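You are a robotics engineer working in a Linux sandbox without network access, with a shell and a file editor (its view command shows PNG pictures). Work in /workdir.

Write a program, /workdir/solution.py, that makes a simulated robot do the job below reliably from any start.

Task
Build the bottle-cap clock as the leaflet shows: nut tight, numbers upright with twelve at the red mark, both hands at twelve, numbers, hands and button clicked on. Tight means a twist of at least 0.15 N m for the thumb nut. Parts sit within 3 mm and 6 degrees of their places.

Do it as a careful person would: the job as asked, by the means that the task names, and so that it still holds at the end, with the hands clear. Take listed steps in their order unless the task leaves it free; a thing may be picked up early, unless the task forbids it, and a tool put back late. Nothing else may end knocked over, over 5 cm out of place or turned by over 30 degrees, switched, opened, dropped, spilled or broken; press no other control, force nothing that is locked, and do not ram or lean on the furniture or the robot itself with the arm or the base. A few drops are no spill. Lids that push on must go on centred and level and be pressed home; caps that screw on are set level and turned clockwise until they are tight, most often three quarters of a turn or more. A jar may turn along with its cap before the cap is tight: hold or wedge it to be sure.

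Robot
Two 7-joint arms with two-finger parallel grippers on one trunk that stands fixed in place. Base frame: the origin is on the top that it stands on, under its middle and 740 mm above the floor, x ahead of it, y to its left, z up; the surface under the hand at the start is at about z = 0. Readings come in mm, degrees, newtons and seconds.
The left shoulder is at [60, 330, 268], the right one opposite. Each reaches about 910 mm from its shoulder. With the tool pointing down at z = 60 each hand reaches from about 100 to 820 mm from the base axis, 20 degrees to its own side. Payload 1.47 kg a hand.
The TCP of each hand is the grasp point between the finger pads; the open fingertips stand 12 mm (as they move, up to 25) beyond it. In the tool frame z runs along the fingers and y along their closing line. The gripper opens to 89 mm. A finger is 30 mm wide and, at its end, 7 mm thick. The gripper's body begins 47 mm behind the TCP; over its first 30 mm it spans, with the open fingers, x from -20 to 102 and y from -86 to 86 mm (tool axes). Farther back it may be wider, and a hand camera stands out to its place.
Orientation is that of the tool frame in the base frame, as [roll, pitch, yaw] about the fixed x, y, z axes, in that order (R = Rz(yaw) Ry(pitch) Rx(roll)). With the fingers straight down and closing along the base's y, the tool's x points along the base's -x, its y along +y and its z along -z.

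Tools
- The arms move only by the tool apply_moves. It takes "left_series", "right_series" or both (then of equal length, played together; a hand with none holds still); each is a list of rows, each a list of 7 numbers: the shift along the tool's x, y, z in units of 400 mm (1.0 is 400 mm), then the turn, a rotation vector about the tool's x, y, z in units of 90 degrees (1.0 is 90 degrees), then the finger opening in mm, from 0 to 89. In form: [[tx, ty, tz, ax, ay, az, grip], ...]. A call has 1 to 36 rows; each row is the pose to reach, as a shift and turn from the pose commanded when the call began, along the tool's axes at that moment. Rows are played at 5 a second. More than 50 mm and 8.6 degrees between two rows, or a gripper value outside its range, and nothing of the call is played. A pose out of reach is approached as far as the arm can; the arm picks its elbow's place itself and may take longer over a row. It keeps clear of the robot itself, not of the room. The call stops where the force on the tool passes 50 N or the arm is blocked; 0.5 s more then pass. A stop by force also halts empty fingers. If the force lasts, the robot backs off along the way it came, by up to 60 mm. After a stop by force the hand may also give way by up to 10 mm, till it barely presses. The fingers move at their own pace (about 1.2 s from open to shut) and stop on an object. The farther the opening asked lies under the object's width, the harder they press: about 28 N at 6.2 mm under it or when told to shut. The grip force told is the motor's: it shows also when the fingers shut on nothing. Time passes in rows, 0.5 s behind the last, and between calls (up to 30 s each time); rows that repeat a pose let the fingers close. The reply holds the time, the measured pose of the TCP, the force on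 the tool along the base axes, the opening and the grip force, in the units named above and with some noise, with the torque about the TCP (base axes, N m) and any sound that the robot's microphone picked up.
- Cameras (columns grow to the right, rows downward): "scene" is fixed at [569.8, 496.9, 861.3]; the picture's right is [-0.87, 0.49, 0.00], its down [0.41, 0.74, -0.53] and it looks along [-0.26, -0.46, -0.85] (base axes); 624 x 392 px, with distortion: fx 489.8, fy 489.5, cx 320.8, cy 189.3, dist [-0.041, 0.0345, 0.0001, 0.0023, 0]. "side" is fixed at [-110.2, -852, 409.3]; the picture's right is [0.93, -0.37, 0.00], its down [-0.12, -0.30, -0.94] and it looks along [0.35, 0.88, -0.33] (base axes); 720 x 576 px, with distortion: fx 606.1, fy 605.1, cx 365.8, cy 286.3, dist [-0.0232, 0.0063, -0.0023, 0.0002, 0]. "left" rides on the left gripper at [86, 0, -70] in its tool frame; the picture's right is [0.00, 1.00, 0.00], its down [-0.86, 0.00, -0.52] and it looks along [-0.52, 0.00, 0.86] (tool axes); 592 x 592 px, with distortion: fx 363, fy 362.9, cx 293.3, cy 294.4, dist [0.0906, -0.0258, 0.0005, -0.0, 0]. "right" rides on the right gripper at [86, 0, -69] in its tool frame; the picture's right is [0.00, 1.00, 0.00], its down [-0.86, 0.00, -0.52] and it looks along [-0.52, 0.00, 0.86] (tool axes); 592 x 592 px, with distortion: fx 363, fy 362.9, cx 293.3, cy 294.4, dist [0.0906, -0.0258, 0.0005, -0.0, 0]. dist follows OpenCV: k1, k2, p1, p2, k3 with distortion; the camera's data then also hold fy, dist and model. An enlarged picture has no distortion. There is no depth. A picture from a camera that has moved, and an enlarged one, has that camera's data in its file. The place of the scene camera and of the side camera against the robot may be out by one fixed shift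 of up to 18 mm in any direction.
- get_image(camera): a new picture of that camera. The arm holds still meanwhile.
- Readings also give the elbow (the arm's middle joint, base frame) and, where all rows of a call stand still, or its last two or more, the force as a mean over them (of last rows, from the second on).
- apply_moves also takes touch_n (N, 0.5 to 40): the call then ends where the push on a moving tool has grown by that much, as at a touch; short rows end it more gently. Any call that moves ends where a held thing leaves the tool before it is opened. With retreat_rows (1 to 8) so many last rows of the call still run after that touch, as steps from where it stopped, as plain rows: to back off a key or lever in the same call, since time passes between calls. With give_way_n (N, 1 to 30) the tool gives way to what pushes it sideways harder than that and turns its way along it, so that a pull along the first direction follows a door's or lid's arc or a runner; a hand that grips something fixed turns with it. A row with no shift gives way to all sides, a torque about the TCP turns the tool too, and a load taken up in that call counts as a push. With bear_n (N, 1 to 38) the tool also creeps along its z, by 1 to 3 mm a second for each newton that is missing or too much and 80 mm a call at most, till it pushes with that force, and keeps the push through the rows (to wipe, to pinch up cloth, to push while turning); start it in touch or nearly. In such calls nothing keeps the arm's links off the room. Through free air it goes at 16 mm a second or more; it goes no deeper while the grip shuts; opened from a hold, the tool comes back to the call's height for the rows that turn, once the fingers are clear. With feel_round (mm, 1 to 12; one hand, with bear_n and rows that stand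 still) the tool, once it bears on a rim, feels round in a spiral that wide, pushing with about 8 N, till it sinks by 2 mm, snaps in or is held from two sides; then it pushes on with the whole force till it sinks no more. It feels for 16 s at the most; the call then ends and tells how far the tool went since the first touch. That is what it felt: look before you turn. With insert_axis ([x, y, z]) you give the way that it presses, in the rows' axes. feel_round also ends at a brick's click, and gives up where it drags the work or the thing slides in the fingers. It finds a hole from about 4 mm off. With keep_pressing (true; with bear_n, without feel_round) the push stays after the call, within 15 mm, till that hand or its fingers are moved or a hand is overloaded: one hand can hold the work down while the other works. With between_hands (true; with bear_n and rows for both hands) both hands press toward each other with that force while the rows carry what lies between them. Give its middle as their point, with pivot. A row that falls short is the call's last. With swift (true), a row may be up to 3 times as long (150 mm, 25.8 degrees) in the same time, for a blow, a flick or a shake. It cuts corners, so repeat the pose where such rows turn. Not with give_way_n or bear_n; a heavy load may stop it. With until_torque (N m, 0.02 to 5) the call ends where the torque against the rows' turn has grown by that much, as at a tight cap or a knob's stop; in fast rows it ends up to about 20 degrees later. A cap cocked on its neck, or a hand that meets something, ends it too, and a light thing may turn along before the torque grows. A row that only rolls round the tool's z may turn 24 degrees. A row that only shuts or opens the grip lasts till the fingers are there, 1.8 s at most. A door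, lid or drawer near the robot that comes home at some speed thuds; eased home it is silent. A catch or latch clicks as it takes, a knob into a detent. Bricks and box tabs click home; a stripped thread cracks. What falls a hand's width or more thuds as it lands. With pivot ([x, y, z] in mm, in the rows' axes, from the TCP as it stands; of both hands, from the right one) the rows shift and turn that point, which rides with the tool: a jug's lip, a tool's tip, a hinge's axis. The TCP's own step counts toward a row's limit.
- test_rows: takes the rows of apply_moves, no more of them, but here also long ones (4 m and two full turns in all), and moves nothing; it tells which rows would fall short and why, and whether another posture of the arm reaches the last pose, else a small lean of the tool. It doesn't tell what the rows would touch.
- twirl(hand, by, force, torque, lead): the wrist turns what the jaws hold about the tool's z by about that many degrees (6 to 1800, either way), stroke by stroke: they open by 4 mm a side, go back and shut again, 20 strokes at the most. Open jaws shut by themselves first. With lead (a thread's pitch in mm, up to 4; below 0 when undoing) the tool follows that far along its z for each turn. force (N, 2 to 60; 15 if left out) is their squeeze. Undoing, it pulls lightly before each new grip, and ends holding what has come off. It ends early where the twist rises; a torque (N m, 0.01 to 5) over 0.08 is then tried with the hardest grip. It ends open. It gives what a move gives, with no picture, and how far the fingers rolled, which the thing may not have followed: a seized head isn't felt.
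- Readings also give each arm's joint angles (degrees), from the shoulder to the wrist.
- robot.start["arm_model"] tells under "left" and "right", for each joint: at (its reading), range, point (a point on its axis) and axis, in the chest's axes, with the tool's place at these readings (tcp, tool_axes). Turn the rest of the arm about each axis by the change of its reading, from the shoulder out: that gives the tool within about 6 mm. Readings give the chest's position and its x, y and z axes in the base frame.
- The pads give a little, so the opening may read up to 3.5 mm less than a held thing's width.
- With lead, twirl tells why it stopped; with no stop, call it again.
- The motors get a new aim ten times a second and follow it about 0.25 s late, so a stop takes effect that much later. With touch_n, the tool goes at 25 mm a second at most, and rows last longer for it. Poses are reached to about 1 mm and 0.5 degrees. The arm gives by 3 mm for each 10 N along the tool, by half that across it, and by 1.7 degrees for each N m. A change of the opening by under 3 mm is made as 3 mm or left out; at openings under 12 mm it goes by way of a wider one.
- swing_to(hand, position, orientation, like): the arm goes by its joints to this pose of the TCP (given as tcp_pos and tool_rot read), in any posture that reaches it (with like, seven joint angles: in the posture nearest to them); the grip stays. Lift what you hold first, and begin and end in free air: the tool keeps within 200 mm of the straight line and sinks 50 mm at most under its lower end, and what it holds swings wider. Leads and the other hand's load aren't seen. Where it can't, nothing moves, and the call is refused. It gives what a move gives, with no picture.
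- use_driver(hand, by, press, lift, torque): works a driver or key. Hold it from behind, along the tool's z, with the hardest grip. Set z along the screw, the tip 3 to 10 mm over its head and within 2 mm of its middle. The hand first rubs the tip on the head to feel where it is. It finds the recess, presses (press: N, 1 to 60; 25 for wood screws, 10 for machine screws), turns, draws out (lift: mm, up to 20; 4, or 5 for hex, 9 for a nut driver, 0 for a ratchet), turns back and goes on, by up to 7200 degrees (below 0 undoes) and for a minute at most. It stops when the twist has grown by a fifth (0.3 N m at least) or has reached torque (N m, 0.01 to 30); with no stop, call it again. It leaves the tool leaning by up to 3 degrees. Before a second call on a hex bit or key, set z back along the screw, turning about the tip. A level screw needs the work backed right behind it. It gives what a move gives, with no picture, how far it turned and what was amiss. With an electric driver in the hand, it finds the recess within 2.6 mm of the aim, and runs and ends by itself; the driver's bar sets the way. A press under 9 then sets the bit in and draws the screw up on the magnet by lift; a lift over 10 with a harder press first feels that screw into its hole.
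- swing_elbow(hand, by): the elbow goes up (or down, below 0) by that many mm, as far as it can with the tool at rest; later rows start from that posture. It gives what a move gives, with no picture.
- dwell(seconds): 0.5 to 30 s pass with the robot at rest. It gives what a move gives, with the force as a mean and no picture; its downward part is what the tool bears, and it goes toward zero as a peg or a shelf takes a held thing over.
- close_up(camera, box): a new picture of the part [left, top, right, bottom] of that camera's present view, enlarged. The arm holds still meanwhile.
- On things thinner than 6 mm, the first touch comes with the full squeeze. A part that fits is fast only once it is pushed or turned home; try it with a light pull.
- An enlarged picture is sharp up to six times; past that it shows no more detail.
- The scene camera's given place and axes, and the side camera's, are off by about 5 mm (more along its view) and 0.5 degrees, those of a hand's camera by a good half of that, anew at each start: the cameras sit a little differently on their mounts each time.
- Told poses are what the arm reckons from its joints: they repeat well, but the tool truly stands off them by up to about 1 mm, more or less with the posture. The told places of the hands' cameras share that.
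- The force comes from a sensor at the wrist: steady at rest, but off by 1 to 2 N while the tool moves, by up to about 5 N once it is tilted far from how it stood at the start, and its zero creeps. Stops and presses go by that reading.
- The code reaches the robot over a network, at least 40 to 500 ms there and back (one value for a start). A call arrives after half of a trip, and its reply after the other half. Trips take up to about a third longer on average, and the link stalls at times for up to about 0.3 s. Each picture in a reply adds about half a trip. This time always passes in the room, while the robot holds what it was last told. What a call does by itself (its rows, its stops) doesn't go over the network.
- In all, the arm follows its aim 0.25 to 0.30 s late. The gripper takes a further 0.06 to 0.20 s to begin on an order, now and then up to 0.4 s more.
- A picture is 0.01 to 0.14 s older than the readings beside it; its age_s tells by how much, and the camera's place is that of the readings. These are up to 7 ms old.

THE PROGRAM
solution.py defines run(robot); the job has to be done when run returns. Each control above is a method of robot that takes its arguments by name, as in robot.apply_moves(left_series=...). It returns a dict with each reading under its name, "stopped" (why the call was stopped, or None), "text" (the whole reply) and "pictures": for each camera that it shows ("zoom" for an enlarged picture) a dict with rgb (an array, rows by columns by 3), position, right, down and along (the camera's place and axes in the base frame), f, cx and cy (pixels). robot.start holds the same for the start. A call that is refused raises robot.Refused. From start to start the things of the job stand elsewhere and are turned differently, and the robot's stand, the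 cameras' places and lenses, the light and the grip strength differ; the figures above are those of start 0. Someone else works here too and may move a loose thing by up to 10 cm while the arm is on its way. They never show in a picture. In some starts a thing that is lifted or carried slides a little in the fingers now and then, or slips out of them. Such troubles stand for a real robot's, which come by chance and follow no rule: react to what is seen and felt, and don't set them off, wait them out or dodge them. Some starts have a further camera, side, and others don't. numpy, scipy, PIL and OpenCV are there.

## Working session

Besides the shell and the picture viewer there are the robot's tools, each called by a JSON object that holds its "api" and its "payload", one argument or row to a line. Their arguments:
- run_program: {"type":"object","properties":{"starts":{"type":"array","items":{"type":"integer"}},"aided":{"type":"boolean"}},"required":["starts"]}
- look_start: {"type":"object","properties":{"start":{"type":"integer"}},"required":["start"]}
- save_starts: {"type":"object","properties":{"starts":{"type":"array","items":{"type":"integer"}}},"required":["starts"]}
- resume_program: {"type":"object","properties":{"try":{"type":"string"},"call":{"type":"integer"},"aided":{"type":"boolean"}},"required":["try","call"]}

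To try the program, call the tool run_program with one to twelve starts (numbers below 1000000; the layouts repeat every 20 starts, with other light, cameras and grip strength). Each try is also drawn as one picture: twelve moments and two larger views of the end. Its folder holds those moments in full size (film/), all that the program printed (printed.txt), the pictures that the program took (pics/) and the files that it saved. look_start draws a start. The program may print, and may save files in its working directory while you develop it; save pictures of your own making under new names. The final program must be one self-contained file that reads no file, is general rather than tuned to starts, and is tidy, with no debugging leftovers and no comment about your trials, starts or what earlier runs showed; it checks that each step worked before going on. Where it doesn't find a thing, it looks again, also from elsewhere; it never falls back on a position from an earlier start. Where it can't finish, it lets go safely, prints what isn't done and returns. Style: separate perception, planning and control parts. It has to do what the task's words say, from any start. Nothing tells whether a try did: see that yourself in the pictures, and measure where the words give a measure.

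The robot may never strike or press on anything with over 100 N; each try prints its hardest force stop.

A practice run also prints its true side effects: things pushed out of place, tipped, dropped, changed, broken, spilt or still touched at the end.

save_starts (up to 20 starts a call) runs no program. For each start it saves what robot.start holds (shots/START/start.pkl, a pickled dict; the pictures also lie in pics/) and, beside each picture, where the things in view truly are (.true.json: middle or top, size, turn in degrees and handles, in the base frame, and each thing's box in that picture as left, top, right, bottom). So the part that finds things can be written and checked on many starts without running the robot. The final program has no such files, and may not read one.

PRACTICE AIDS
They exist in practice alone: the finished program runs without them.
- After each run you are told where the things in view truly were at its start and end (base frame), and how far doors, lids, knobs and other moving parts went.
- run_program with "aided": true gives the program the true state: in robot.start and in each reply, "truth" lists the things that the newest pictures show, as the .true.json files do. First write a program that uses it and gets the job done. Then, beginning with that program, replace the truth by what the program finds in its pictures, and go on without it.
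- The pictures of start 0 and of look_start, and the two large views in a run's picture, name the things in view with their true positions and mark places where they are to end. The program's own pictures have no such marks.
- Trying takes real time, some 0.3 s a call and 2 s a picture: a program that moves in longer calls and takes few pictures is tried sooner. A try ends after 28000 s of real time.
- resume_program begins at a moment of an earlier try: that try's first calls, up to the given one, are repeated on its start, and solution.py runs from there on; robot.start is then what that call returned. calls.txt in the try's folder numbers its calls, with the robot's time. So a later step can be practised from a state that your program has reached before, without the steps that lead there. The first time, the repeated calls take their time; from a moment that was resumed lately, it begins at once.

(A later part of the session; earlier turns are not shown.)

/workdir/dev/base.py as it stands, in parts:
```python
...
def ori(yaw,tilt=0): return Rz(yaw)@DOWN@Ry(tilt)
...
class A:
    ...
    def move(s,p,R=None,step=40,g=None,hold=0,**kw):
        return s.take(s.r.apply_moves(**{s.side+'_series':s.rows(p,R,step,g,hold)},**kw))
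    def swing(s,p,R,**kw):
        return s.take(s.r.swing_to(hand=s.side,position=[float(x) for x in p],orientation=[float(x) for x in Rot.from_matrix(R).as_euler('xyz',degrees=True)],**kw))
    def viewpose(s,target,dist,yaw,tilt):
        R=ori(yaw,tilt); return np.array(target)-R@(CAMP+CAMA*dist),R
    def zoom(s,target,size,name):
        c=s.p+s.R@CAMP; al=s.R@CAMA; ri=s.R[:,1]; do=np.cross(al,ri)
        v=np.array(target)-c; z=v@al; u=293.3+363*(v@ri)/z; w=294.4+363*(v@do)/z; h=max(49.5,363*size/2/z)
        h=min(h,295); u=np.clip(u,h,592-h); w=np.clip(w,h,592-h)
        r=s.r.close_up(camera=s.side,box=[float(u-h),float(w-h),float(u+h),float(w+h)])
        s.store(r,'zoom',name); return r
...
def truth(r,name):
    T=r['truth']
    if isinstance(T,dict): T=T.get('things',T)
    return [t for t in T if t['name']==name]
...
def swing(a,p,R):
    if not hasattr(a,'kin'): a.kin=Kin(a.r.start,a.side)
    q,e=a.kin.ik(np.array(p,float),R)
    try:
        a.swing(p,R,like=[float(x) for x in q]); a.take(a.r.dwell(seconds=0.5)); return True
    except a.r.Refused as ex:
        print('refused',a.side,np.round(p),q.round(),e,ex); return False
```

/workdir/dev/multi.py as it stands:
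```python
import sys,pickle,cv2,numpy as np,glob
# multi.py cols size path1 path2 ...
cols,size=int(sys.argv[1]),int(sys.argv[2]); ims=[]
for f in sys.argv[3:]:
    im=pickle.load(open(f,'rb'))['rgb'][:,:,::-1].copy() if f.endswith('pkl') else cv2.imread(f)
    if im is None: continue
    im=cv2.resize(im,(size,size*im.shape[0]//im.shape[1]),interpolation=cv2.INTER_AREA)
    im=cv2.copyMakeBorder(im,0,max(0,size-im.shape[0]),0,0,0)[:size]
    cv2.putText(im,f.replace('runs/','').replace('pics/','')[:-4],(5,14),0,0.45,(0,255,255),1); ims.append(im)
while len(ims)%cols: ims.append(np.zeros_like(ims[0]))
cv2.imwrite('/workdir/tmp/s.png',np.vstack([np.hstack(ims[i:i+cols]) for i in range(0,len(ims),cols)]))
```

View /workdir/tmp/s.png

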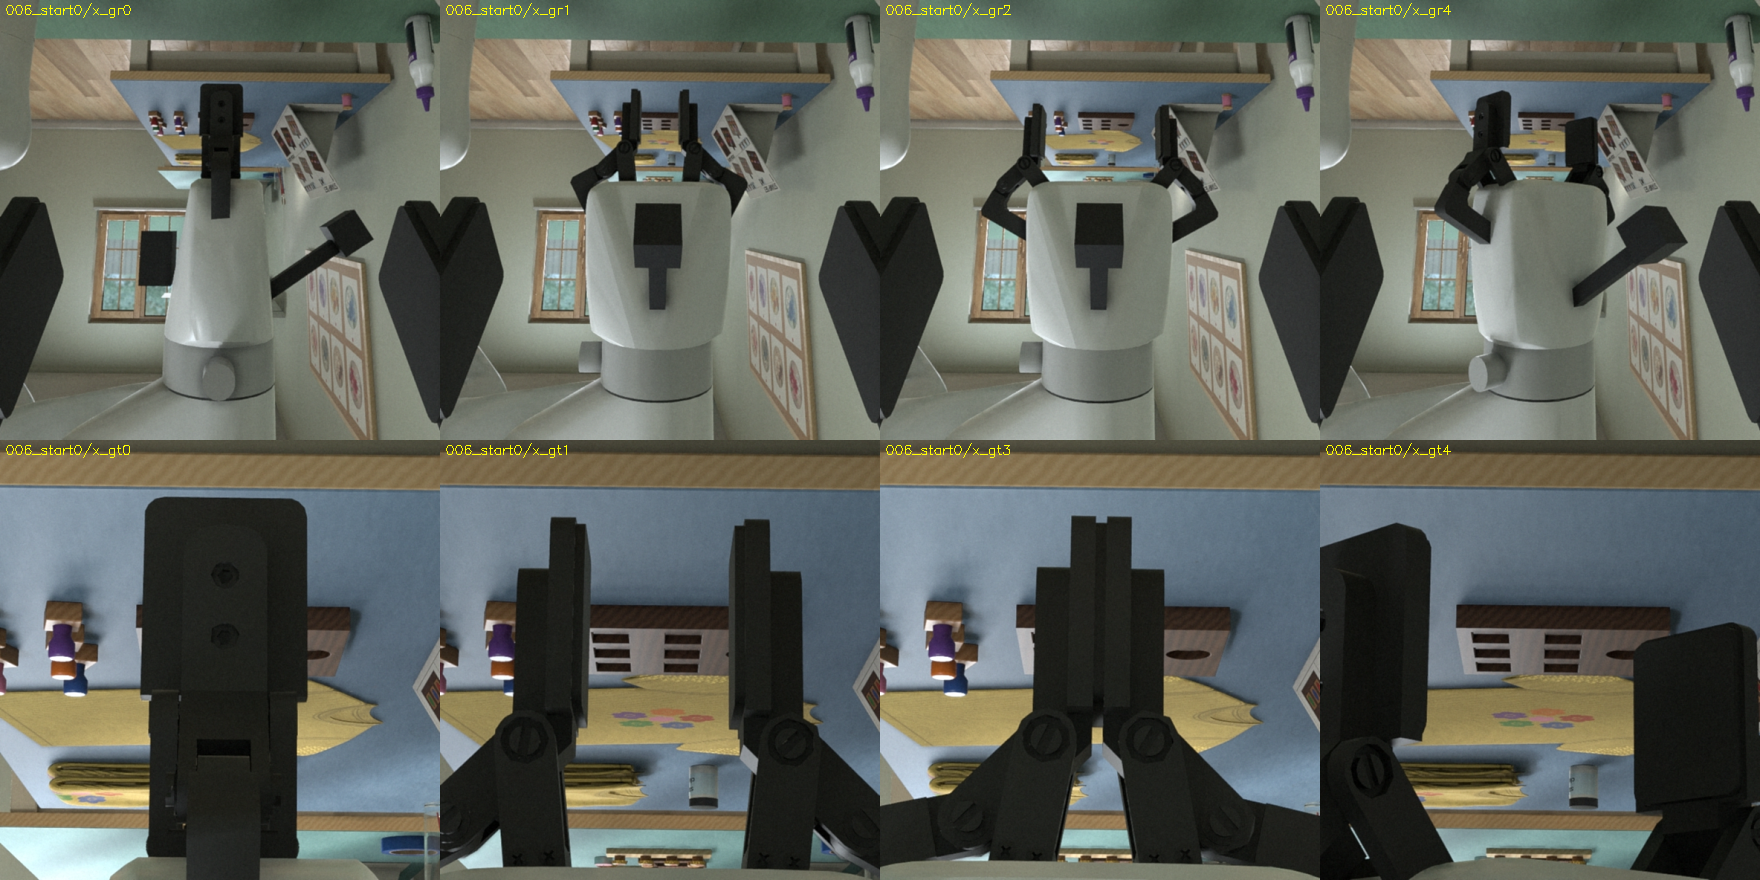

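```bash
cd /workdir
mkdir -p src; cat > src/p0_geometry.py <<'EOF'
"""Builds the bottle-cap clock in the order of its leaflet.

The file has five parts: geometry, the shapes of the kit, perception, planning
and control; the job at the end ties them together. Lengths are in mm, angles
in degrees, forces in N. A pose is a 4 x 4 matrix in the base frame. In a
part's own frame z is up, the origin lies in the middle of its underside and x
points to twelve o'clock.
"""
import itertools
import math
from dataclasses import dataclass, field

import cv2
import numpy as np
from scipy import ndimage
from scipy.spatial import ConvexHull
from scipy.spatial.transform import Rotation


class Trouble(Exception):
    """A step did not work out; the message says what was seen or felt."""


# ---------------------------------------------------------------------------
# Geometry
# ---------------------------------------------------------------------------

UP = np.array([0.0, 0.0, 1.0])


def frame(position=(0, 0, 0), rotation=np.eye(3)):
    pose = np.eye(4)
    pose[:3, :3] = rotation
    pose[:3, 3] = position
    return pose


def shift(x=0.0, y=0.0, z=0.0):
    return frame((x, y, z))


def turn(x=0.0, y=0.0, z=0.0):
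    """The pose that turns by the rotation vector (x, y, z)."""
    return frame(rotation=cv2.Rodrigues(np.radians([x, y, z], dtype=float))[0])


def motion(six):
    """The pose with the shift six[:3] and the rotation vector six[3:]."""
    return shift(*six[:3]) @ turn(*six[3:])


def six_of(pose):
    return np.r_[pose[:3, 3], Rotation.from_matrix(pose[:3, :3]).as_rotvec(degrees=True)]


def inverse(pose):
    return frame(-pose[:3, :3].T @ pose[:3, 3], pose[:3, :3].T)


def carry(pose, points):
    return np.asarray(points, float) @ pose[:3, :3].T + pose[:3, 3]


def place_of(pose):
    return pose[:3, 3].copy()


def yaw_of(pose):
    return math.degrees(math.atan2(pose[1, 0], pose[0, 0]))


def tilt_of(pose):
    return math.degrees(math.acos(np.clip(pose[2, 2], -1, 1)))


def level(pose):
    """The upright pose with the same place and heading."""
    return frame(place_of(pose)) @ turn(z=yaw_of(pose))


def wrap(angle, period=360.0):
    return (angle + period / 2) % period - period / 2


def length(vector):
    return float(np.linalg.norm(vector))


def unit(vectors):
    return vectors / np.maximum(np.linalg.norm(vectors, axis=-1, keepdims=True), 1e-9)


def bearing(vector):
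    return math.degrees(math.atan2(vector[1], vector[0]))


def heading(angle):
    return np.array([math.cos(math.radians(angle)), math.sin(math.radians(angle)), 0.0])


def gap_between(one, other):
    """Distance and angle between two poses."""
    six = six_of(inverse(one) @ other)
    return length(six[:3]), length(six[3:])


def axes_from(z_axis, x_hint):
    """The rotation with this z axis whose x axis is nearest to the hint."""
    z_axis = unit(np.asarray(z_axis, float))
    y_axis = np.cross(z_axis, x_hint)
    if length(y_axis) < 1e-6:
        y_axis = np.cross(z_axis, np.roll(z_axis, 1) * (1, -1, 0.5))
    y_axis = unit(y_axis)
    return np.c_[np.cross(y_axis, z_axis), y_axis, z_axis]


def pointing_down(position, yaw, lean=0.0):
    """A tool pose, fingers down, camera toward yaw; a lean lifts the camera's side."""
    return frame(position) @ turn(z=yaw) @ turn(x=180) @ turn(y=lean)
EOF
cat > dev/t_col.py <<'EOF'
import pickle,glob,numpy as np,cv2
import matplotlib
EOF
python3 dev/t_col.py; python3 - <<'EOF'
import pickle,glob,numpy as np,cv2
H=np.zeros((500,500))
for s in range(1,20):
    d=glob.glob(f'/workdir/runs/00[45]_start{s}')[0]
    out=[]
    for n in ('sm','sr','strip0'):
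        im=cv2.GaussianBlur(pickle.load(open(f'{d}/x_{n}.pkl','rb'))['rgb'].astype(np.float32),(0,0),0.8)+4
        a=np.log(im[...,0]/im[...,1]); b=np.log(im[...,2]/im[...,1]); m=(a<-0.12)&(a>-0.7)&(b<0.1)&(im[...,1]>50)
        a0,b0=np.median(a[m]),np.median(b[m]); out.append(f'{a0:.2f} {b0:.2f} L{np.median(im[...,1][m]):.0f}')
        if n!='sr': H+=np.histogram2d((b-b0).ravel(),(a-a0).ravel(),500,[[-1.5,1.0],[-0.7,1.8]])[0]
    print(s,' | '.join(out))
im=cv2.applyColorMap(np.clip(np.log1p(H)*28,0,255).astype(np.uint8),cv2.COLORMAP_INFERNO)
im=cv2.resize(im,None,fx=1.4,fy=1.4)
for v in np.arange(-1.5,1.8,0.25):
    x=int((v+0.7)*280); y=int((v+1.5)*280)
    cv2.line(im,(x,0),(x,700),(70,70,70)); cv2.line(im,(0,y),(700,y),(70,70,70)); cv2.putText(im,f'{v:.2f}',(x,10),0,0.35,(255,255,255)); cv2.putText(im,f'{v:.2f}',(0,y),0,0.35,(255,255,255))
cv2.imwrite('/workdir/tmp/s.png',im)
EOF
```

```text
1 -0.22 -0.23 L112 | -0.27 -0.21 L116 | -0.27 -0.21 L99
2 -0.21 -0.21 L129 | -0.17 -0.24 L129 | -0.17 -0.25 L125
3 -0.26 -0.16 L97 | -0.24 -0.20 L95 | -0.23 -0.19 L97
4 -0.29 -0.18 L110 | -0.24 -0.20 L126 | -0.24 -0.19 L131
5 -0.26 -0.24 L90 | -0.23 -0.23 L129 | -0.23 -0.24 L124
6 -0.29 -0.18 L101 | -0.31 -0.17 L112 | -0.30 -0.16 L108
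7 -0.26 -0.18 L100 | -0.24 -0.17 L109 | -0.23 -0.17 L106
8 -0.23 -0.25 L112 | -0.25 -0.20 L131 | -0.24 -0.20 L129
9 -0.30 -0.13 L133 | -0.26 -0.13 L110 | -0.25 -0.12 L110
10 -0.23 -0.22 L126 | -0.24 -0.23 L141 | -0.24 -0.23 L125
11 -0.28 -0.17 L117 | -0.29 -0.16 L118 | -0.28 -0.15 L113
12 -0.28 -0.15 L101 | -0.26 -0.16 L111 | -0.26 -0.16 L113
13 -0.28 -0.19 L123 | -0.26 -0.21 L117 | -0.26 -0.21 L105
14 -0.29 -0.15 L100 | -0.24 -0.20 L119 | -0.24 -0.20 L109
15 -0.26 -0.21 L126 | -0.28 -0.19 L118 | -0.27 -0.19 L117
16 -0.25 -0.19 L120 | -0.22 -0.22 L123 | -0.21 -0.22 L111
17 -0.25 -0.19 L97 | -0.21 -0.22 L93 | -0.21 -0.22 L84
18 -0.21 -0.22 L113 | -0.22 -0.20 L118 | -0.21 -0.20 L108
19 -0.24 -0.21 L114 | -0.27 -0.24 L86 | -0.27 -0.25 L83Traceback (most recent call last):
  File "/workdir/dev/t_col.py", line 2, in <module>
    import matplotlib
ModuleNotFoundError: No module named 'matplotlib'
```

View /workdir/tmp/s.png

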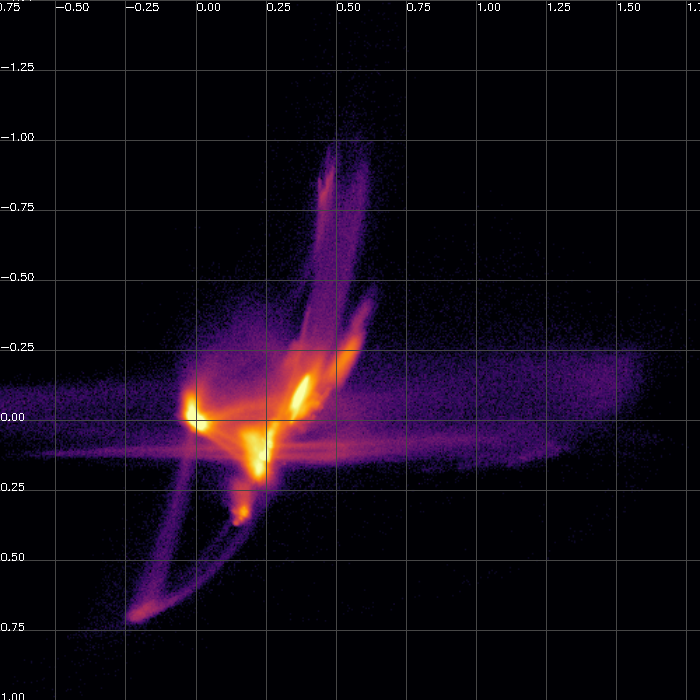

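```bash
cd /workdir
cat >> src/p0_geometry.py <<'EOF'


class Solid:
    """A convex body, given by its corners."""

    def __init__(self, corners):
        self.corners = np.asarray(corners, float)
        self.hull = ConvexHull(self.corners)
        self.planes = np.unique(np.round(self.hull.equations, 5), axis=0)

    def moved(self, pose):
        return Solid(carry(pose, self.corners))

    def distance(self, points):
        """At most the distance of each point from the body; below 0 inside it."""
        return (points @ self.planes[:, :3].T + self.planes[:, 3]).max(axis=-1)

    def hides(self, points, eye, skin=0.05):
        """Which points are behind or inside the body, seen from the eye."""
        start = points @ self.planes[:, :3].T + self.planes[:, 3] + skin
        slope = (self.planes[:, :3] @ eye + self.planes[:, 3] + skin) - start
        crossing = -start / np.where(np.abs(slope) < 1e-9, 1e-9, slope)
        enters = np.where(slope <= -1e-9, crossing, 0).max(axis=1)
        leaves = np.where(slope > -1e-9, crossing, 1).min(axis=1)
        return np.maximum(enters, 0) < np.minimum(leaves, 1)

    def edge_points(self, step):
        """Rows of point, direction and the normals of the two faces that meet there."""
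        normals, rows = self.hull.equations[:, :3], []
        for face, others in enumerate(self.hull.neighbors):
            for corner, other in enumerate(others):
                if other > face and normals[face] @ normals[other] < 0.99999:
                    a, b = self.corners[np.delete(self.hull.simplices[face], corner)]
                    rows += line_points(a, b, step, normals[face], normals[other])
        return rows


def line_points(a, b, step, normal, other_normal):
    count = max(1, round(length(b - a) / step))
    return [np.r_[a + (b - a) * (k + 0.5) / count, unit(b - a), normal, other_normal]
            for k in range(count)]


def circle(radius, z=0.0, count=48, centre=(0, 0)):
    angles = np.arange(count) * 2 * math.pi / count
    return np.c_[centre[0] + radius * np.cos(angles), centre[1] + radius * np.sin(angles),
                 np.full(count, float(z))]


def box(x_range, y_range, z_range):
    return Solid(list(itertools.product(x_range, y_range, z_range)))


def turned_body(profile, count=48, centre=(0, 0)):
    """A body of revolution about z, from (radius, z) pairs."""
    return Solid(np.vstack([circle(radius, z, count, centre) for radius, z in profile]))


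def prism(outline, z_range):
    return Solid([(x, y, z) for x, y in outline for z in z_range])


class Shape:
    """What a camera can see of a thing: the edges of its solids and flat marks.

    A mark is a closed outline with the normal of its face; lines are drawn
    as a thin dark stroke rather than as the border between two colours.
    """

    def __init__(self, solids, marks=(), lines=(), step=1.0):
        self.solids = list(solids)
        rows = [row for solid in solids for row in solid.edge_points(step)]
        counts = [len(rows)]
        for group in (marks, lines):
            for outline, normal in group:
                for a, b in zip(outline, np.roll(outline, -1, axis=0)):
                    rows += line_points(a, b, step, normal, normal)
            counts.append(len(rows))
        self.points, self.directions, self.normal_a, self.normal_b = np.hsplit(np.array(rows), 4)
        index = np.arange(len(rows))
        self.sharp = (index >= counts[0]) | (np.sum(self.normal_a * self.normal_b, axis=1) < 0.8)
        self.stroke = index >= counts[1]

    def visible(self, eye):
        """Indices of the edge points in sight, and which of them are on an outline."""
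        sight = unit(eye - self.points)
        facing_a = np.sum(sight * self.normal_a, axis=1)
        facing_b = np.sum(sight * self.normal_b, axis=1)
        outline = (facing_a > 0) != (facing_b > 0)
        index = np.flatnonzero(outline | (self.sharp & (np.minimum(facing_a, facing_b) > 0.15)))
        for solid in self.solids:
            index = index[~solid.hides(self.points[index], eye)]
        return index, outline[index]
EOF
cat > src/p2_vision.py <<'EOF'


# ---------------------------------------------------------------------------
# Perception: pictures, colours and the fitting of shapes to edges
# ---------------------------------------------------------------------------

TABLE_TINT = np.array([-0.23, -0.19])

# For each paint: log(red / green), log(blue / green) and brightness, each as
# the four corners of a trapezoid of membership.
ANY = (-1e4, -1e3, 1e3, 1e4)
PAINTS = {
    "table": ((-0.6, -0.45, -0.16, -0.08), (-0.7, -0.5, -0.05, 0.05), ANY),
    "wood": ((0.04, 0.10, 0.45, 0.6), (-0.85, -0.7, -0.18, -0.1), ANY),
    "orange": ((0.19, 0.27, 0.5, 0.65), (-0.85, -0.7, -0.3, -0.2), ANY),
    "pale": ((-0.14, -0.08, 0.06, 0.12), (-0.3, -0.22, 0.15, 0.25), (70, 100, 300, 301)),
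    "black": ((-0.19, -0.12, 0.14, 0.24), (-0.3, -0.14, 0.2, 0.3), (-2, -1, 80, 110)),
    "red": ((0.45, 0.7, 9, 10), (-0.6, -0.4, 0.3, 0.4), ANY),
    "blue": ((-10, -9, -0.15, -0.02), (0.1, 0.3, 9, 10), ANY),
    "brass": ((-0.35, -0.2, 0.5, 0.7), (-10, -9, -0.8, -0.6), ANY),
    "teal": ((-10, -9, -0.6, -0.42), (-0.5, -0.4, 0.05, 0.15), ANY),
}


def log_tint(rgb):
    logs = np.log(rgb + 4)
    return logs[..., [0, 2]] - logs[..., 1:2]


@dataclass
class Lens:
    """What has been learnt about one hand's camera."""
    offset: np.ndarray = field(default_factory=lambda: np.eye(4))
    cast: np.ndarray = field(default_factory=lambda: np.zeros(2))

    def learn_cast(self, view):
        tint = log_tint(view.smooth)[(view.paint("table") > 0.5) & view.clear]
        if len(tint) > 5000:
            self.cast = np.median(tint, axis=0) - TABLE_TINT


class View:
    """An undistorted picture of a hand's camera, and the fingers that stand in it."""

    def __init__(self, picture, lens, tool, fingers):
        self.rgb = picture["rgb"].astype(np.float32)
        self.smooth = cv2.GaussianBlur(self.rgb, (0, 0), 1.0)
        self.focal, self.centre = picture["f"], np.array([picture["cx"], picture["cy"]])
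        self.told = told_pose(picture)
        self.lens, self.tool, self.fingers = lens, tool, fingers
        self.size = np.array(self.rgb.shape[1::-1])
        self.clear = ~self.cover(fingers, tool, grow=6)
        self._paints = {}

    @property
    def pose(self):
        return self.told @ self.lens.offset

    def pixels_of(self, in_camera):
        return in_camera[..., :2] / np.maximum(in_camera[..., 2:], 1.0) * self.focal + self.centre

    def project(self, points):
        return self.pixels_of(carry(inverse(self.pose), points))

    def rays(self, pixels):
        flat = (np.asarray(pixels, float) - self.centre) / self.focal
        return unit(np.concatenate([flat, np.ones_like(flat[..., :1])], axis=-1)) @ self.pose[:3, :3].T

    def at_height(self, pixels, z):
        eye, rays = place_of(self.pose), self.rays(pixels)
        return eye + rays * (z - eye[2]) / rays[..., 2:]

    def scale(self, point):
        """Pixels for each mm at this point."""
        return self.focal / max(carry(inverse(self.pose), point)[2], 1.0)

    def contains(self, pixels, border=0):
        return np.all((pixels >= border) & (pixels <= self.size - 1 - border), axis=-1)

    def cover(self, solids, pose=np.eye(4), grow=0):
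        """The pixels that these solids take up."""
        mask = np.zeros(self.size[::-1], np.uint8)
        for solid in solids:
            pixels = np.clip(self.project(carry(pose, solid.corners)), -3e4, 3e4)
            outline = cv2.convexHull(np.round(pixels).astype(np.int32))
            cv2.fillConvexPoly(mask, outline, 1)
            if grow:
                cv2.polylines(mask, [outline], True, 1, 2 * int(grow))
        return mask > 0

    def paint(self, name):
        """How well each pixel matches a paint, from 0 to 1."""
        if name not in self._paints:
            tint = log_tint(self.smooth) - self.lens.cast
            channels = tint[..., 0], tint[..., 1], self.smooth[..., 1]
            fits = [np.interp(channel, corners, (0, 1, 1, 0))
                    for channel, corners in zip(channels, PAINTS[name])]
            self._paints[name] = np.prod(fits, axis=0).astype(np.float32)
        return self._paints[name]


def told_pose(picture):
    axes = np.c_[picture["right"], picture["down"], picture["along"]]
    return frame(picture["position"], Rotation.from_matrix(axes).as_matrix())


def sample(image, pixels, outside=0.0):
    """Bilinear values of an image at a two-dimensional array of pixels."""
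    pixels = np.clip(pixels, -1e4, 1e4).astype(np.float32)
    return cv2.remap(image, pixels[..., 0], pixels[..., 1], cv2.INTER_LINEAR,
                     borderMode=cv2.BORDER_CONSTANT, borderValue=outside)


@dataclass
class Edges:
    """Edge points of a shape in one view, and where the picture has them."""
    view: View
    points: np.ndarray
    normals: np.ndarray
    targets: np.ndarray
    weights: np.ndarray
    scale: float

    def misses(self, to_camera):
        """How far each point lies off its edge, in mm."""
        pixels = self.view.pixels_of(carry(to_camera, self.points))
        return np.sum((pixels - self.targets) * self.normals, axis=1) / self.scale


def edges_in_sight(view, shape, pose, others, outline_only):
    """The shape's edge points that the view can show, with their pixels and outward normals."""
    eye = place_of(view.pose)
    index, outline = shape.visible(carry(inverse(pose), eye))
    if outline_only:
        index = index[outline]
    for solids, where in ((view.fingers, view.tool), (others, np.eye(4))):
        for solid in solids:
            points = carry(inverse(where) @ pose, shape.points[index])
            index = index[~solid.hides(points, carry(inverse(where), eye), skin=0.0)]
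    index = index[view.contains(view.project(carry(pose, shape.points[index])), border=4)]
    points = shape.points[index]
    pixels = view.project(carry(pose, points))
    along = unit(view.project(carry(pose, points + 0.1 * shape.directions[index])) - pixels)
    normals = along[:, ::-1] * (1, -1)
    outside = points + 0.1 * (shape.normal_a[index] + shape.normal_b[index])
    outward = np.sum((view.project(carry(pose, outside)) - pixels) * normals, axis=1)
    return index, pixels, normals * np.where(outward < 0, -1, 1)[:, None]


def match_edges(view, shape, pose, reach, paint=None, others=()):
    """Looks for each edge point within reach (mm) of where the pose puts it.

    With a paint only the outline counts, and only where that paint ends.
    """
    index, pixels, normals = edges_in_sight(view, shape, pose, others, paint is not None)
    scale = view.scale(place_of(pose))
    if len(index) == 0:
        return Edges(view, np.zeros((0, 3)), normals, pixels, np.zeros(0), scale)
    span = max(reach * scale, 2.5)
    steps = np.arange(-math.ceil(span) - 3, math.ceil(span) + 4)
    across = pixels[:, None] + steps[None, :, None] * normals[:, None]
    along = (normals[:, ::-1] * (1, -1))[:, None]
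    colours = np.mean([sample(view.smooth, across + k * along) for k in (-1.5, 0, 1.5)], axis=0)
    sharpness = np.linalg.norm(np.gradient(colours, axis=1), axis=2)
    if paint is None:
        logs = np.log(colours + 20)
        cues = np.dstack([0.5 * logs[..., 1], logs[..., 0] - logs[..., 1], logs[..., 2] - logs[..., 1]])
        strength = np.linalg.norm(np.gradient(cues, axis=1), axis=2) / 0.03
        dip = np.maximum(np.gradient(np.gradient(colours[..., 1], axis=1), axis=1), 0)
        stroke = shape.stroke[index]
        strength[stroke], sharpness[stroke] = dip[stroke] / 3, dip[stroke]
    else:
        member = np.mean([sample(view.paint(paint), across + k * along) for k in (-1.5, 0, 1.5)], axis=0)
        strength = np.maximum(-ndimage.gaussian_filter1d(member, 1.5, axis=1, order=1), 0) / 0.08
    strength *= view.contains(across, border=2)
    peaks = (strength >= np.roll(strength, 1, axis=1)) & (strength >= np.roll(strength, -1, axis=1))
    merit = np.sqrt(strength) * peaks * np.exp(-(steps / span) ** 2) * (np.abs(steps) <= span)
    best = np.clip(merit.argmax(axis=1), 3, len(steps) - 4)
    rows = np.arange(len(index))
    weights = np.clip(strength[rows, best] - 0.2, 0, 1) * (merit.max(axis=1) > 0)
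    near = best[:, None] + np.arange(-2, 3)
    best = near[rows, sharpness[rows[:, None], near].argmax(axis=1)]
    before, peak, after = (sharpness[rows, best + k] for k in (-1, 0, 1))
    fraction = np.clip(0.5 * (after - before) / np.maximum(2 * peak - before - after, 1e-6), -0.5, 0.5)
    targets = pixels + (steps[best] + fraction)[:, None] * normals
    return Edges(view, shape.points[index], normals, targets, weights, scale)


def adjust(matches, to_camera, values, spread, tolerance):
    """Robust least squares of the edge misses; spread is each value's prior, 0 to hold it."""
    free = np.flatnonzero(spread)
    values = values.copy()
    trust = np.concatenate([m.weights * 25 / max(m.weights.sum(), 25) for m in matches]) / 0.1 ** 2

    def misses(trial):
        return np.concatenate([m.misses(to_camera(trial, m.view)) for m in matches])

    for _ in range(4):
        now = misses(values)
        slopes = np.array([(misses(values + 1e-3 * np.eye(len(values))[k]) - now) / 1e-3 for k in free])
        weighted = slopes * trust / (1 + (now / tolerance) ** 2) ** 2
        prior = 1 / spread[free] ** 2
        values[free] -= np.linalg.solve(weighted @ slopes.T + np.diag(prior),
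                                        weighted @ now + prior * values[free])
    return values


def agreement(views, shape, pose, paint=None, others=()):
    """The share of the shape's edges that the views show in their place."""
    found = total = 0
    for view in views:
        edges = match_edges(view, shape, pose, 0.6, paint, others)
        close = np.abs(edges.misses(inverse(view.pose) @ pose)) < max(0.3, 1.5 / edges.scale)
        found += np.sum(close & (edges.weights > 0.1))
        total += len(close)
    return found / max(total, 12)


def fit(views, shape, guess, spread, reaches, paint=None, others=(), start=None):
    """The pose near the guess at which the shape's edges meet those of the views."""
    spread = np.array(spread, float)
    values = np.zeros(6) if start is None else six_of(inverse(guess) @ start)
    for reach in reaches:
        matches = [match_edges(view, shape, guess @ motion(values), reach, paint, others) for view in views]
        values = adjust(matches, lambda trial, view: inverse(view.pose) @ guess @ motion(trial),
                        values, spread, max(0.5 * reach, 1.0 / matches[0].scale))
    return guess @ motion(values)


def calibrate(views, shape, guess, spread):
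    """Fits the views' lens and the pose of the shape that they all show; returns the pose."""
    lens = views[0].lens
    spread = np.r_[spread, 4, 4, 4, 0.5, 0.5, 0.5]
    values = np.r_[np.zeros(6), six_of(lens.offset)]

    def to_camera(trial, view):
        return inverse(view.told @ motion(trial[6:])) @ guess @ motion(trial[:6])

    own = [fit([view], shape, guess, (8, 8, 8, 1, 1, 3), (9, 6, 4, 2.5, 1.5, 1, 0.6)) for view in views]
    matches = [match_edges(view, shape, pose, 0.6) for view, pose in zip(views, own)]
    for tolerance in (10, 3, 1, 0.5):
        values = adjust(matches, to_camera, values, spread, tolerance)
    lens.offset = motion(values[6:])
    return guess @ motion(values[:6])
EOF
cat > dev/e4.py <<'EOF'
def run(robot):
    L=A(robot,'left'); R=A(robot,'right')
    b=np.array(truth(robot.start,'clock face board')[0]['centre'])
    m=np.array(truth(robot.start,'clock movement')[0]['centre'])
    def go(a,p,Q):
        a.move(p,Q,hold=2)
    def cal(a):
        az=math.degrees(math.atan2(b[1]-(330 if a is L else -330),b[0]-60))
        top=b+[0,0,180]; swing(a,top,ori(az))
        for i,(d,yaw) in enumerate([((0,0,0),0),((0,0,0),120),((0,0,0),0),((0,0,0),-120),((0,0,-70),-120),((-50,70,0),-120),((-50,-70,0),-120)]):
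            go(a,top+d,ori(az+yaw)); a.zoom(b,230,f'cal{a.side}{i}')
    def tour(a,name,t,size,views):
        for i,(dist,yaw,tilt) in enumerate(views):
            if swing(a,*a.viewpose(t,dist,yaw,tilt)): a.zoom(t,size,f'{name}{i}')
    swing(R,[300,-400,350],ori(0))
    cal(L)
    tour(L,'peg',b+[-60,-60,0],70,[(220,0,31),(220,180,-15),(220,90,-15)])
    tour(L,'mov',m,100,[(250,0,31),(250,0,-20),(250,-60,-25),(250,60,-20)])
    swing(L,[330,400,400],ori(90))
    cal(R)
    j=np.array([337,-30,15])
    tour(R,'jig',j,300,[(330,0,31),(330,180,-15),(330,-90,-15)])
    tour(R,'pocket',j,100,[(250,0,31),(250,-90,-15),(250,0,-15)])
    tour(R,'corner',j+[-105,-105,10],70,[(220,0,31),(220,-90,-15),(220,0,-15),(220,100,-15)])
    c=np.array(truth(robot.start,'number cap')[-1]['centre'])
    tour(R,'cap',c,50,[(200,0,31),(200,-90,-30),(200,150,-20)])
    w=np.array(truth(robot.start,'steel washer')[0]['centre']); n=np.array(truth(robot.start,'thumb nut')[0]['centre'])
    V=[(200,90,31),(200,-130,-25),(200,130,-25)]
    tour(R,'strip',w+[20,-95,-10],280,[(300,180,31),(300,150,-10),(300,-90,-10)])
    tour(R,'washer',w,45,V); tour(R,'nut',n,45,V)
    tour(R,'hour',w+[0,-110,-8],75,V); tour(R,'minute',w+[135,-95,-18],95,V); tour(R,'button',w+[-20,-230,-15],70,V)
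EOF
cat dev/base.py dev/e4.py > solution.py; python3 - <<'EOF'
import pickle,numpy as np
p=pickle.load(open('/workdir/runs/004_start5/x_strip0.pkl','rb'))
def g(u,v,z):
    r=p['right']*(u-p['cx'])/p['f']+p['down']*(v-p['cy'])/p['f']+p['along']; return (p['position']+r*(z-p['position'][2])/r[2]).round()
k=592/400
print(g(195*k,190*k,12),g(215*k,345*k,4),g(365*k,243*k,12))
p=pickle.load(open('/workdir/runs/004_start5/x_sr.pkl','rb'))
im=p['rgb'].astype(float); m=(im[...,0]>2*im[...,1])
import cv2
n,l,st,c=cv2.connectedComponentsWithStats(m.astype(np.uint8))
print([(g(*c[i],5),st[i,4]) for i in range(1,n) if st[i,4]>10])
EOF
python3 dev/multi.py 2 500 runs/004_start5/x_s{r,m}.pkl
```

```text
[ 408. -332.   12.] [ 562. -312.    4.] [ 459. -167.   12.]
[(array([ 248., -282.,    5.]), np.int32(70)), (array([ 292., -344.,    5.]), np.int32(41)), (array([ 253., -226.,    5.]), np.int32(89)), (array([ 304., -234.,    5.]), np.int32(70)), (array([ 539., -469.,    5.]), np.int32(65))]
```

View /workdir/tmp/s.png

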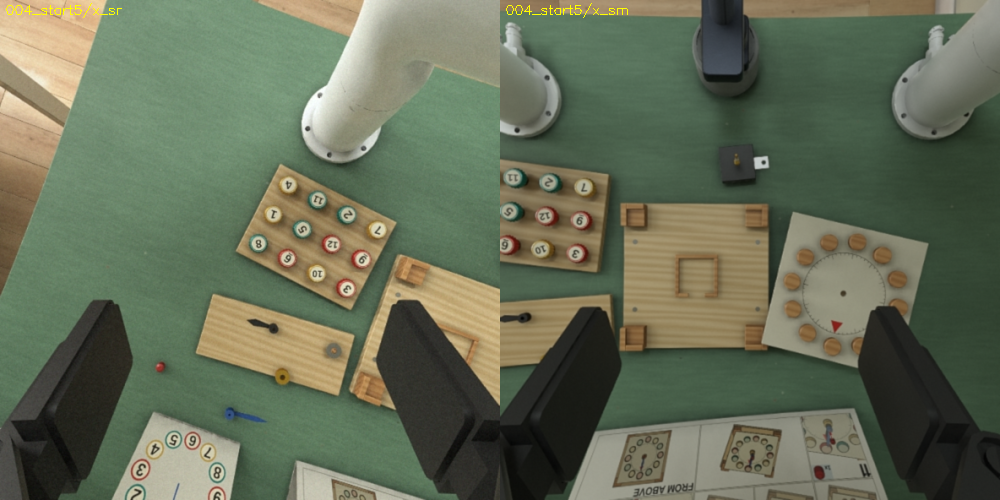

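```bash
cd /workdir; sed -i "s/j=np.array(\[337,-30,15\])/j=np.array([341,-48,15])/; s/tour(R,'hour',w+\[0,-110,-8\],75,V).*/tour(R,'hour',[410,-340,13],75,V); tour(R,'minute',[562,-310,4],95,V); tour(R,'button',[539,-469,5],45,V)/" dev/e4.py; cat dev/base.py dev/e4.py > solution.py
```

```text
(no output)
```

{"api": "run_program", "payload": {
  "starts": [5],
  "aided": true
}}

```text
start 5: the program ran to its end; ended at 275 s after 146 calls; force stops 0; side effects: none; picture: runs/007_start5/film.png
truly, at the start (base frame, mm): clock movement middle [160.0, 28.0, 29.0], turned 6.0 degrees; clock face board middle [370.0, 182.0, 42.0], turned -103.0 degrees; steel washer middle [408.0, -218.0, 21.0], turned -86.0 degrees; number cap middle [205.0, -221.0, 26.0], turned -85.0 degrees; number cap middle [199.0, -273.0, 26.0], turned -122.0 degrees; number cap middle [193.0, -325.0, 26.0], turned -92.0 degrees; number cap middle [186.0, -376.0, 26.0], turned -67.0 degrees; number cap middle [257.0, -228.0, 26.0], turned -107.0 degrees; number cap middle [251.0, -279.0, 26.0], turned -79.0 degrees; number cap middle [244.0, -331.0, 26.0], turned -129.0 degrees; number cap middle [238.0, -383.0, 26.0], turned -89.0 degrees; number cap middle [309.0, -234.0, 26.0], turned -112.0 degrees; number cap middle [302.0, -286.0, 26.0], turned -73.0 degrees; number cap middle [296.0, -337.0, 26.0], turned -103.0 degrees; number cap middle [289.0, -389.0, 26.0], turned -62.0 degrees; thumb nut middle [477.0, -280.0, 15.0], turned 73.0 degrees
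truly, at the end (base frame, mm): clock movement middle [160.0, 28.0, 29.0], turned 6.0 degrees; clock face board middle [370.0, 182.0, 42.0], turned -103.0 degrees; steel washer middle [408.0, -218.0, 21.0], turned -86.0 degrees; number cap middle [205.0, -221.0, 26.0], turned -85.0 degrees; number cap middle [199.0, -273.0, 26.0], turned -122.0 degrees; number cap middle [193.0, -325.0, 26.0], turned -92.0 degrees; number cap middle [186.0, -376.0, 26.0], turned -67.0 degrees; number cap middle [257.0, -228.0, 26.0], turned -107.0 degrees; number cap middle [251.0, -279.0, 26.0], turned -79.0 degrees; number cap middle [244.0, -331.0, 26.0], turned -129.0 degrees; number cap middle [238.0, -383.0, 26.0], turned -89.0 degrees; number cap middle [309.0, -234.0, 26.0], turned -112.0 degrees; number cap middle [302.0, -286.0, 26.0], turned -73.0 degrees; number cap middle [296.0, -337.0, 26.0], turned -103.0 degrees; number cap middle [289.0, -389.0, 26.0], turned -62.0 degrees; thumb nut middle [477.0, -280.0, 15.0], turned 73.0 degrees
refused right [ 252. -389.  122.] [ -41. -113.    9.  178.   29.   90.  -40.] 121.58869127756084 it found no way there; nothing moved
refused right [ 245. -363.  115.] [   6. -113.   -9.  178.  -21.   88. -143.] 133.30649169530932 it found no way there; nothing moved
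```

```bash
cd /workdir; cat > dev/common.py <<'EOF'
import sys,glob,pickle,copy,json,os
for _f in sorted(glob.glob('/workdir/src/p*.py')): exec(compile(open(_f).read(),_f,'exec'),globals())
np.set_printoptions(precision=2,suppress=True,linewidth=170)
def load(path,lens=None,w=88.8):
    p=pickle.load(open(path,'rb'))
    if 'dist' in p:
        K=np.array([[p['f'],0,p['cx']],[0,p['fy'],p['cy']],[0,0,1]]); K2=K.copy(); K2[1,1]=p['f']
        p['rgb']=cv2.undistort(p['rgb'],K,p['dist'],None,K2)
    return View(p,lens or Lens(),frame(p['tcp'],p['R']),finger_solids(w) if 'finger_solids' in globals() else [])
def overlay(view,items,crop=None,size=592,gain=1.2):
    im=np.clip(view.rgb[:,:,::-1]*gain,0,255).astype(np.uint8)
    x0,y0,s=0,0,592
    if crop is not None:
        c=view.project(crop[0]); s=int(crop[1]*view.scale(crop[0])); x0,y0=int(c[0]-s/2),int(c[1]-s/2)
    k=size/s
    im=cv2.warpAffine(im,np.array([[k,0,-k*x0],[0,k,-k*y0]]),(size,size),flags=cv2.INTER_LINEAR)
    for shape,pose in items:
        idx,px,_=edges_in_sight(view,shape,pose,(),False)
        for q in (px-(x0,y0))*k: cv2.circle(im,(int(q[0]*16),int(q[1]*16)),12,(255,0,255),-1,cv2.LINE_AA,4)
    return im
def tile(ims,cols,out='/workdir/tmp/s.png'):
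    ims=list(ims)
    while len(ims)%cols: ims.append(np.zeros_like(ims[0]))
    cv2.imwrite(out,np.vstack([np.hstack(ims[i:i+cols]) for i in range(0,len(ims),cols)]))
def label(im,t): cv2.putText(im,t,(4,14),0,0.45,(0,255,255),1); return im
EOF
cat > dev/m1.py <<'EOF'
exec(open('/workdir/dev/common.py').read())
D='/workdir/runs/007_start5/'
def dial(ring=64,half=105,pr=84,peg=13,top=12,h=8):
    pegs=[turned_body([(peg,6),(peg,6+h-1.5),(top,6+h)],24,pr*heading(30*k)[:2]) for k in range(12)]
    return Shape([box((-half,half),(-half,half),(0,6))]+pegs,[(circle(4.5,6,16),UP)],[(circle(ring,6,96),UP)],step=4)
B=dial()
lenses={}
for side in ('left','right'):
    lens=Lens(); V=[load(D+f'x_cal{side}{i}.pkl',lens) for i in range(7)]
    g=shift(370,182,35)@turn(z=-13)
    pose=calibrate(V,B,g,(5,5,5,1,1,3))
    print(side,six_of(pose),six_of(lens.offset))
    ring=Shape([],[],[(circle(64,0,96),UP)],step=4); sq=Shape([box((-105,105),(-105,105),(-6,0))],step=4)
    for it in range(3):
      M=[]
      for v in V:
        for k,s in enumerate((ring,sq)):
            u=copy.copy(v); u.k=k; M.append(match_edges(u,s,pose@shift(z=6),1.5))
      def tc(t,v): 
        s=1+t[12+v.k]/100
        return inverse(v.told@motion(t[6:12]))@pose@shift(z=6)@motion(t[:6])@np.diag([s,s,1,1])
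      t=adjust(M,tc,np.r_[np.zeros(6),six_of(lens.offset),0,0],np.array([5,5,5,1,1,3,4,4,4,.5,.5,.5,5,5.]),0.5)
    print('  ',t, 64*(1+t[12]/100),105*(1+t[13]/100),[np.median(np.abs(m.misses(tc(t,m.view)))).round(2) for m in M])
    lens.offset=motion(t[6:12]); lenses[side]=lens
    print('  ',six_of(pose@shift(z=6)@motion(t[:6])))
pickle.dump({k:v.offset for k,v in lenses.items()},open('/workdir/tmp/lens5.pk','wb'))
tile([overlay(V[i],[(B,pose)]) for i in (0,4)],2)
EOF
python3 dev/m1.py
```

```text
left [370.14 182.05  36.19   0.4   -0.56 -13.56] [ 3.73  1.32 -3.71 -0.06 -0.11  0.15]
   [-0.04 -0.03 -4.68 -0.41  0.38 -0.03  3.13 -1.21  4.13 -0.01  0.    0.22 -1.68 -0.09] 62.92467317989365 104.90120413531005 [np.float64(0.06), np.float64(0.09), np.float64(0.1), np.float64(0.06), np.float64(0.1), np.float64(0.12), np.float64(0.1), np.float64(0.09), np.float64(0.07), np.float64(0.07), np.float64(0.08), np.float64(0.11), np.float64(0.07), np.float64(0.07)]
   [370.08 182.02  37.51   0.04  -0.13 -13.6 ]
right [369.18 182.75  37.8    0.71  -0.22 -13.15] [-4.05  4.96 -0.94  0.07  0.41  0.07]
   [-0.04  0.15 14.73 -0.62  0.01 -0.3  -2.73 12.18 -9.66  0.1   0.08  0.23 -1.71 -0.18] 62.905007589252506 104.81550017951751 [np.float64(0.04), np.float64(1.48), np.float64(0.07), np.float64(0.12), np.float64(0.08), np.float64(0.1), np.float64(0.08), np.float64(0.07), np.float64(0.07), np.float64(0.13), np.float64(0.07), np.float64(0.08), np.float64(0.1), np.float64(0.04)]
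   [369.07 182.66  58.54   0.1   -0.13 -13.45]
```

View /workdir/tmp/s.png

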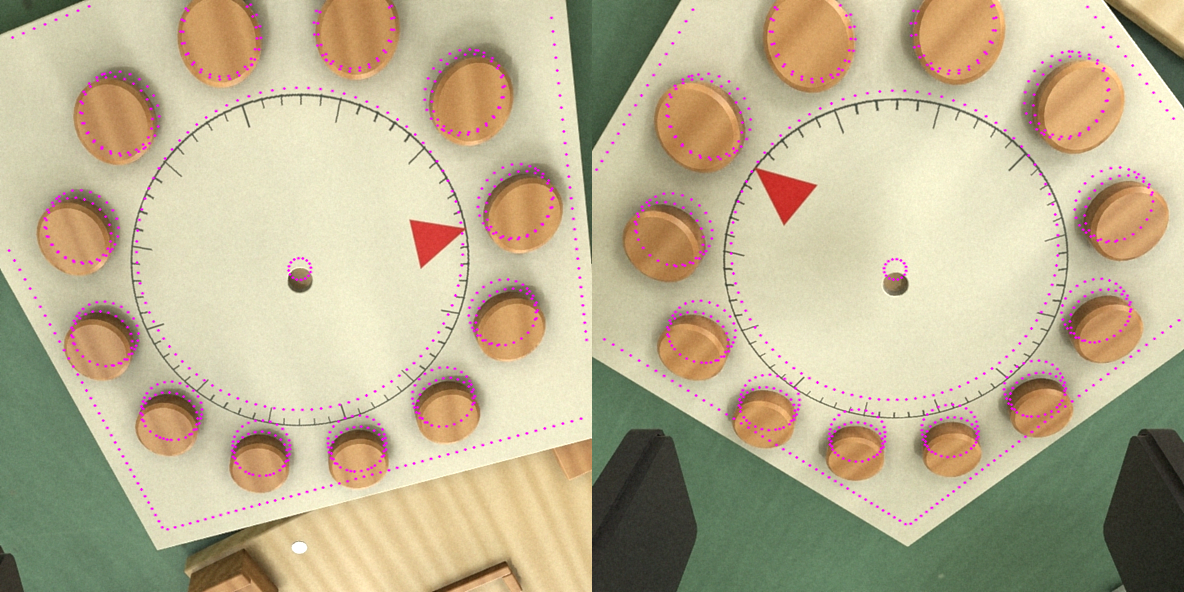

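```bash
cd /workdir; cat > dev/m2.py <<'EOF'
exec(open('/workdir/dev/common.py').read())
D='/workdir/runs/007_start5/'
def dial(ring=63,half=105,pr=84,peg=13,top=12,h=8):
    pegs=[turned_body([(peg,6),(peg,6+h-1.5),(top,6+h)],24,pr*heading(30*k)[:2]) for k in range(12)]
    return Shape([box((-half,half),(-half,half),(0,6))]+pegs,[(circle(4.5,6,16),UP)],[(circle(ring,6,96),UP)],step=4)
B=dial(); lenses={}
for side in ('left','right'):
    lens=Lens(); V=[load(D+f'x_cal{side}{i}.pkl',lens) for i in range(7)]
    pose=calibrate(V,B,shift(370,182,35)@turn(z=-13),(5,5,0,1,1,3)); lenses[side]=lens
    print(side,six_of(pose),six_of(lens.offset),agreement(V,B,pose))
    if side=='left': bp=pose
pickle.dump({k:v.offset for k,v in lenses.items()},open('/workdir/tmp/lens5.pk','wb'))
def views(n,side='right'): return [load(f,lenses[side]) for f in sorted(glob.glob(D+f'x_{n}[0-9].pkl'))]
# rectified pictures with a mm grid
def ortho(v,pose,z,half,size=440,centre=(0,0),grid=5):
    g=(np.arange(size)-size/2)*2*half/size; X,Y=np.meshgrid(g+centre[0],-g+centre[1])
    im=np.clip(sample(v.rgb,v.project(carry(pose,np.dstack([X,Y,X*0+z]))))[:,:,::-1]*1.25,0,255).astype(np.uint8).copy()
    o=im.copy()
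    for k in range(-40,41):
        x=int(round(size/2+(k*grid-centre[0]%grid)*size/2/half)); y=int(round(size/2-(k*grid-centre[1]%grid)*size/2/half))
        cv2.line(o,(x,0),(x,size),(255,255,0)); cv2.line(o,(0,y),(size,y),(255,255,0))
    return cv2.addWeighted(im,0.75,o,0.25,0)
def side_view(v,c,half,size=440,grid=2,zc=None):
    "vertical plane through c facing the camera"
    d=place_of(v.pose)-c; a=bearing(d); P=frame(c)@turn(z=a+90)@turn(x=90)
    return ortho(v,P,0,half,size,(0,zc or 0),grid)
def free_fit(V,parts,pose,spread,reaches=(2,1,0.6,0.4)):
    "parts: name -> (shape,(z0)) each gets radial scale and z shift"
    n=len(parts); t=np.zeros(6+2*n); sp=np.r_[spread,np.concatenate([p[1] for p in parts.values()])]
    def A(t,k): s=1+t[6+2*k]/100; return pose@motion(t[:6])@shift(z=t[7+2*k])@np.diag([s,s,1,1])
    for r in reaches:
        M=[]
        for v in V:
            for k,(s,_) in enumerate(parts.values()):
                s2=copy.copy(s); sc=1+t[6+2*k]/100; s2.points=s.points*(sc,sc,1)
                u=copy.copy(v); u.k=k; P=pose@motion(t[:6])@shift(z=t[7+2*k])
                occ=[so.moved(A(t,j)) for j,(o,_) in enumerate(parts.values()) if j!=k for so in o.solids]
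                s2.solids=[so.moved(np.diag([sc,sc,1,1])) for so in s.solids]
                e=match_edges(u,s2,P,r,others=occ); e.points=e.points/(sc,sc,1); M.append(e)
        t=adjust(M,lambda t,v: inverse(v.pose)@A(t,v.k),t,sp,r/2)
    print('pose',six_of(pose@motion(t[:6])),{k:(round(1+t[6+2*i]/100,3),round(t[7+2*i],2)) for i,k in enumerate(parts)})
    return pose@motion(t[:6])
if __name__=='__main__':
    ims=[]
    V=views('peg','left'); c=carry(bp,84*heading(240)+(0,0,6))
    ims+=[label(ortho(V[0],frame(c),8,20,grid=2),'peg z14 g2'),label(side_view(V[1],c,20),'peg side')]
    V=views('mov','left')
    M=Shape([box((-28,28),(-28,28),(0,16))],step=2); mp=fit(V,M,shift(160,28,0)@turn(z=96),(9,9,2,1,1,5),(12,9,6,4,2,1,0.6)); print('mov',six_of(mp),agreement(V,M,mp))
    ims+=[label(side_view(V[1],place_of(mp),32,zc=30),'mov side g2 zc30'),label(ortho(V[0],mp,1,45,centre=(10,0)),'mov z1 g5')]
    V=views('jig'); J=Shape([box((-120,120),(-120,120),(0,12))],step=5); jp=fit(V,J,shift(341,-48,0),(9,9,2,1,1,5),(12,9,6,4,2,1,0.6)); print('jig',six_of(jp),agreement(V,J,jp))
    ims+=[label(ortho(V[0],jp,12,130,grid=10),'jig z12 g10')]
    V=views('pocket'); ims+=[label(ortho(V[0],jp,17,40,grid=2),'pocket z17 g2')]
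    V=views('corner'); ims+=[label(ortho(v,jp,28,25,centre=(-100,-100),grid=2),'corner z28 g2') for v in V[:2]]
    tile(ims,4)
EOF
python3 dev/m2.py
```

```text
left [370.18 182.03  35.     0.17  -0.34 -13.5 ] [ 3.32  1.05 -1.91  0.12 -0.    0.14] 0.5631532329495128
right [369.16 182.75  35.     0.15  -0.02 -13.21] [-4.15  3.76  2.26  0.24  0.42  0.16] 0.5746623549552977
mov [160.39  27.59   0.36  -0.6   -0.7   95.9 ] 0.3987730061349693
jig [342.33 -48.3   -1.03  -0.59  -1.16  -0.06] 0.5079872204472844
```

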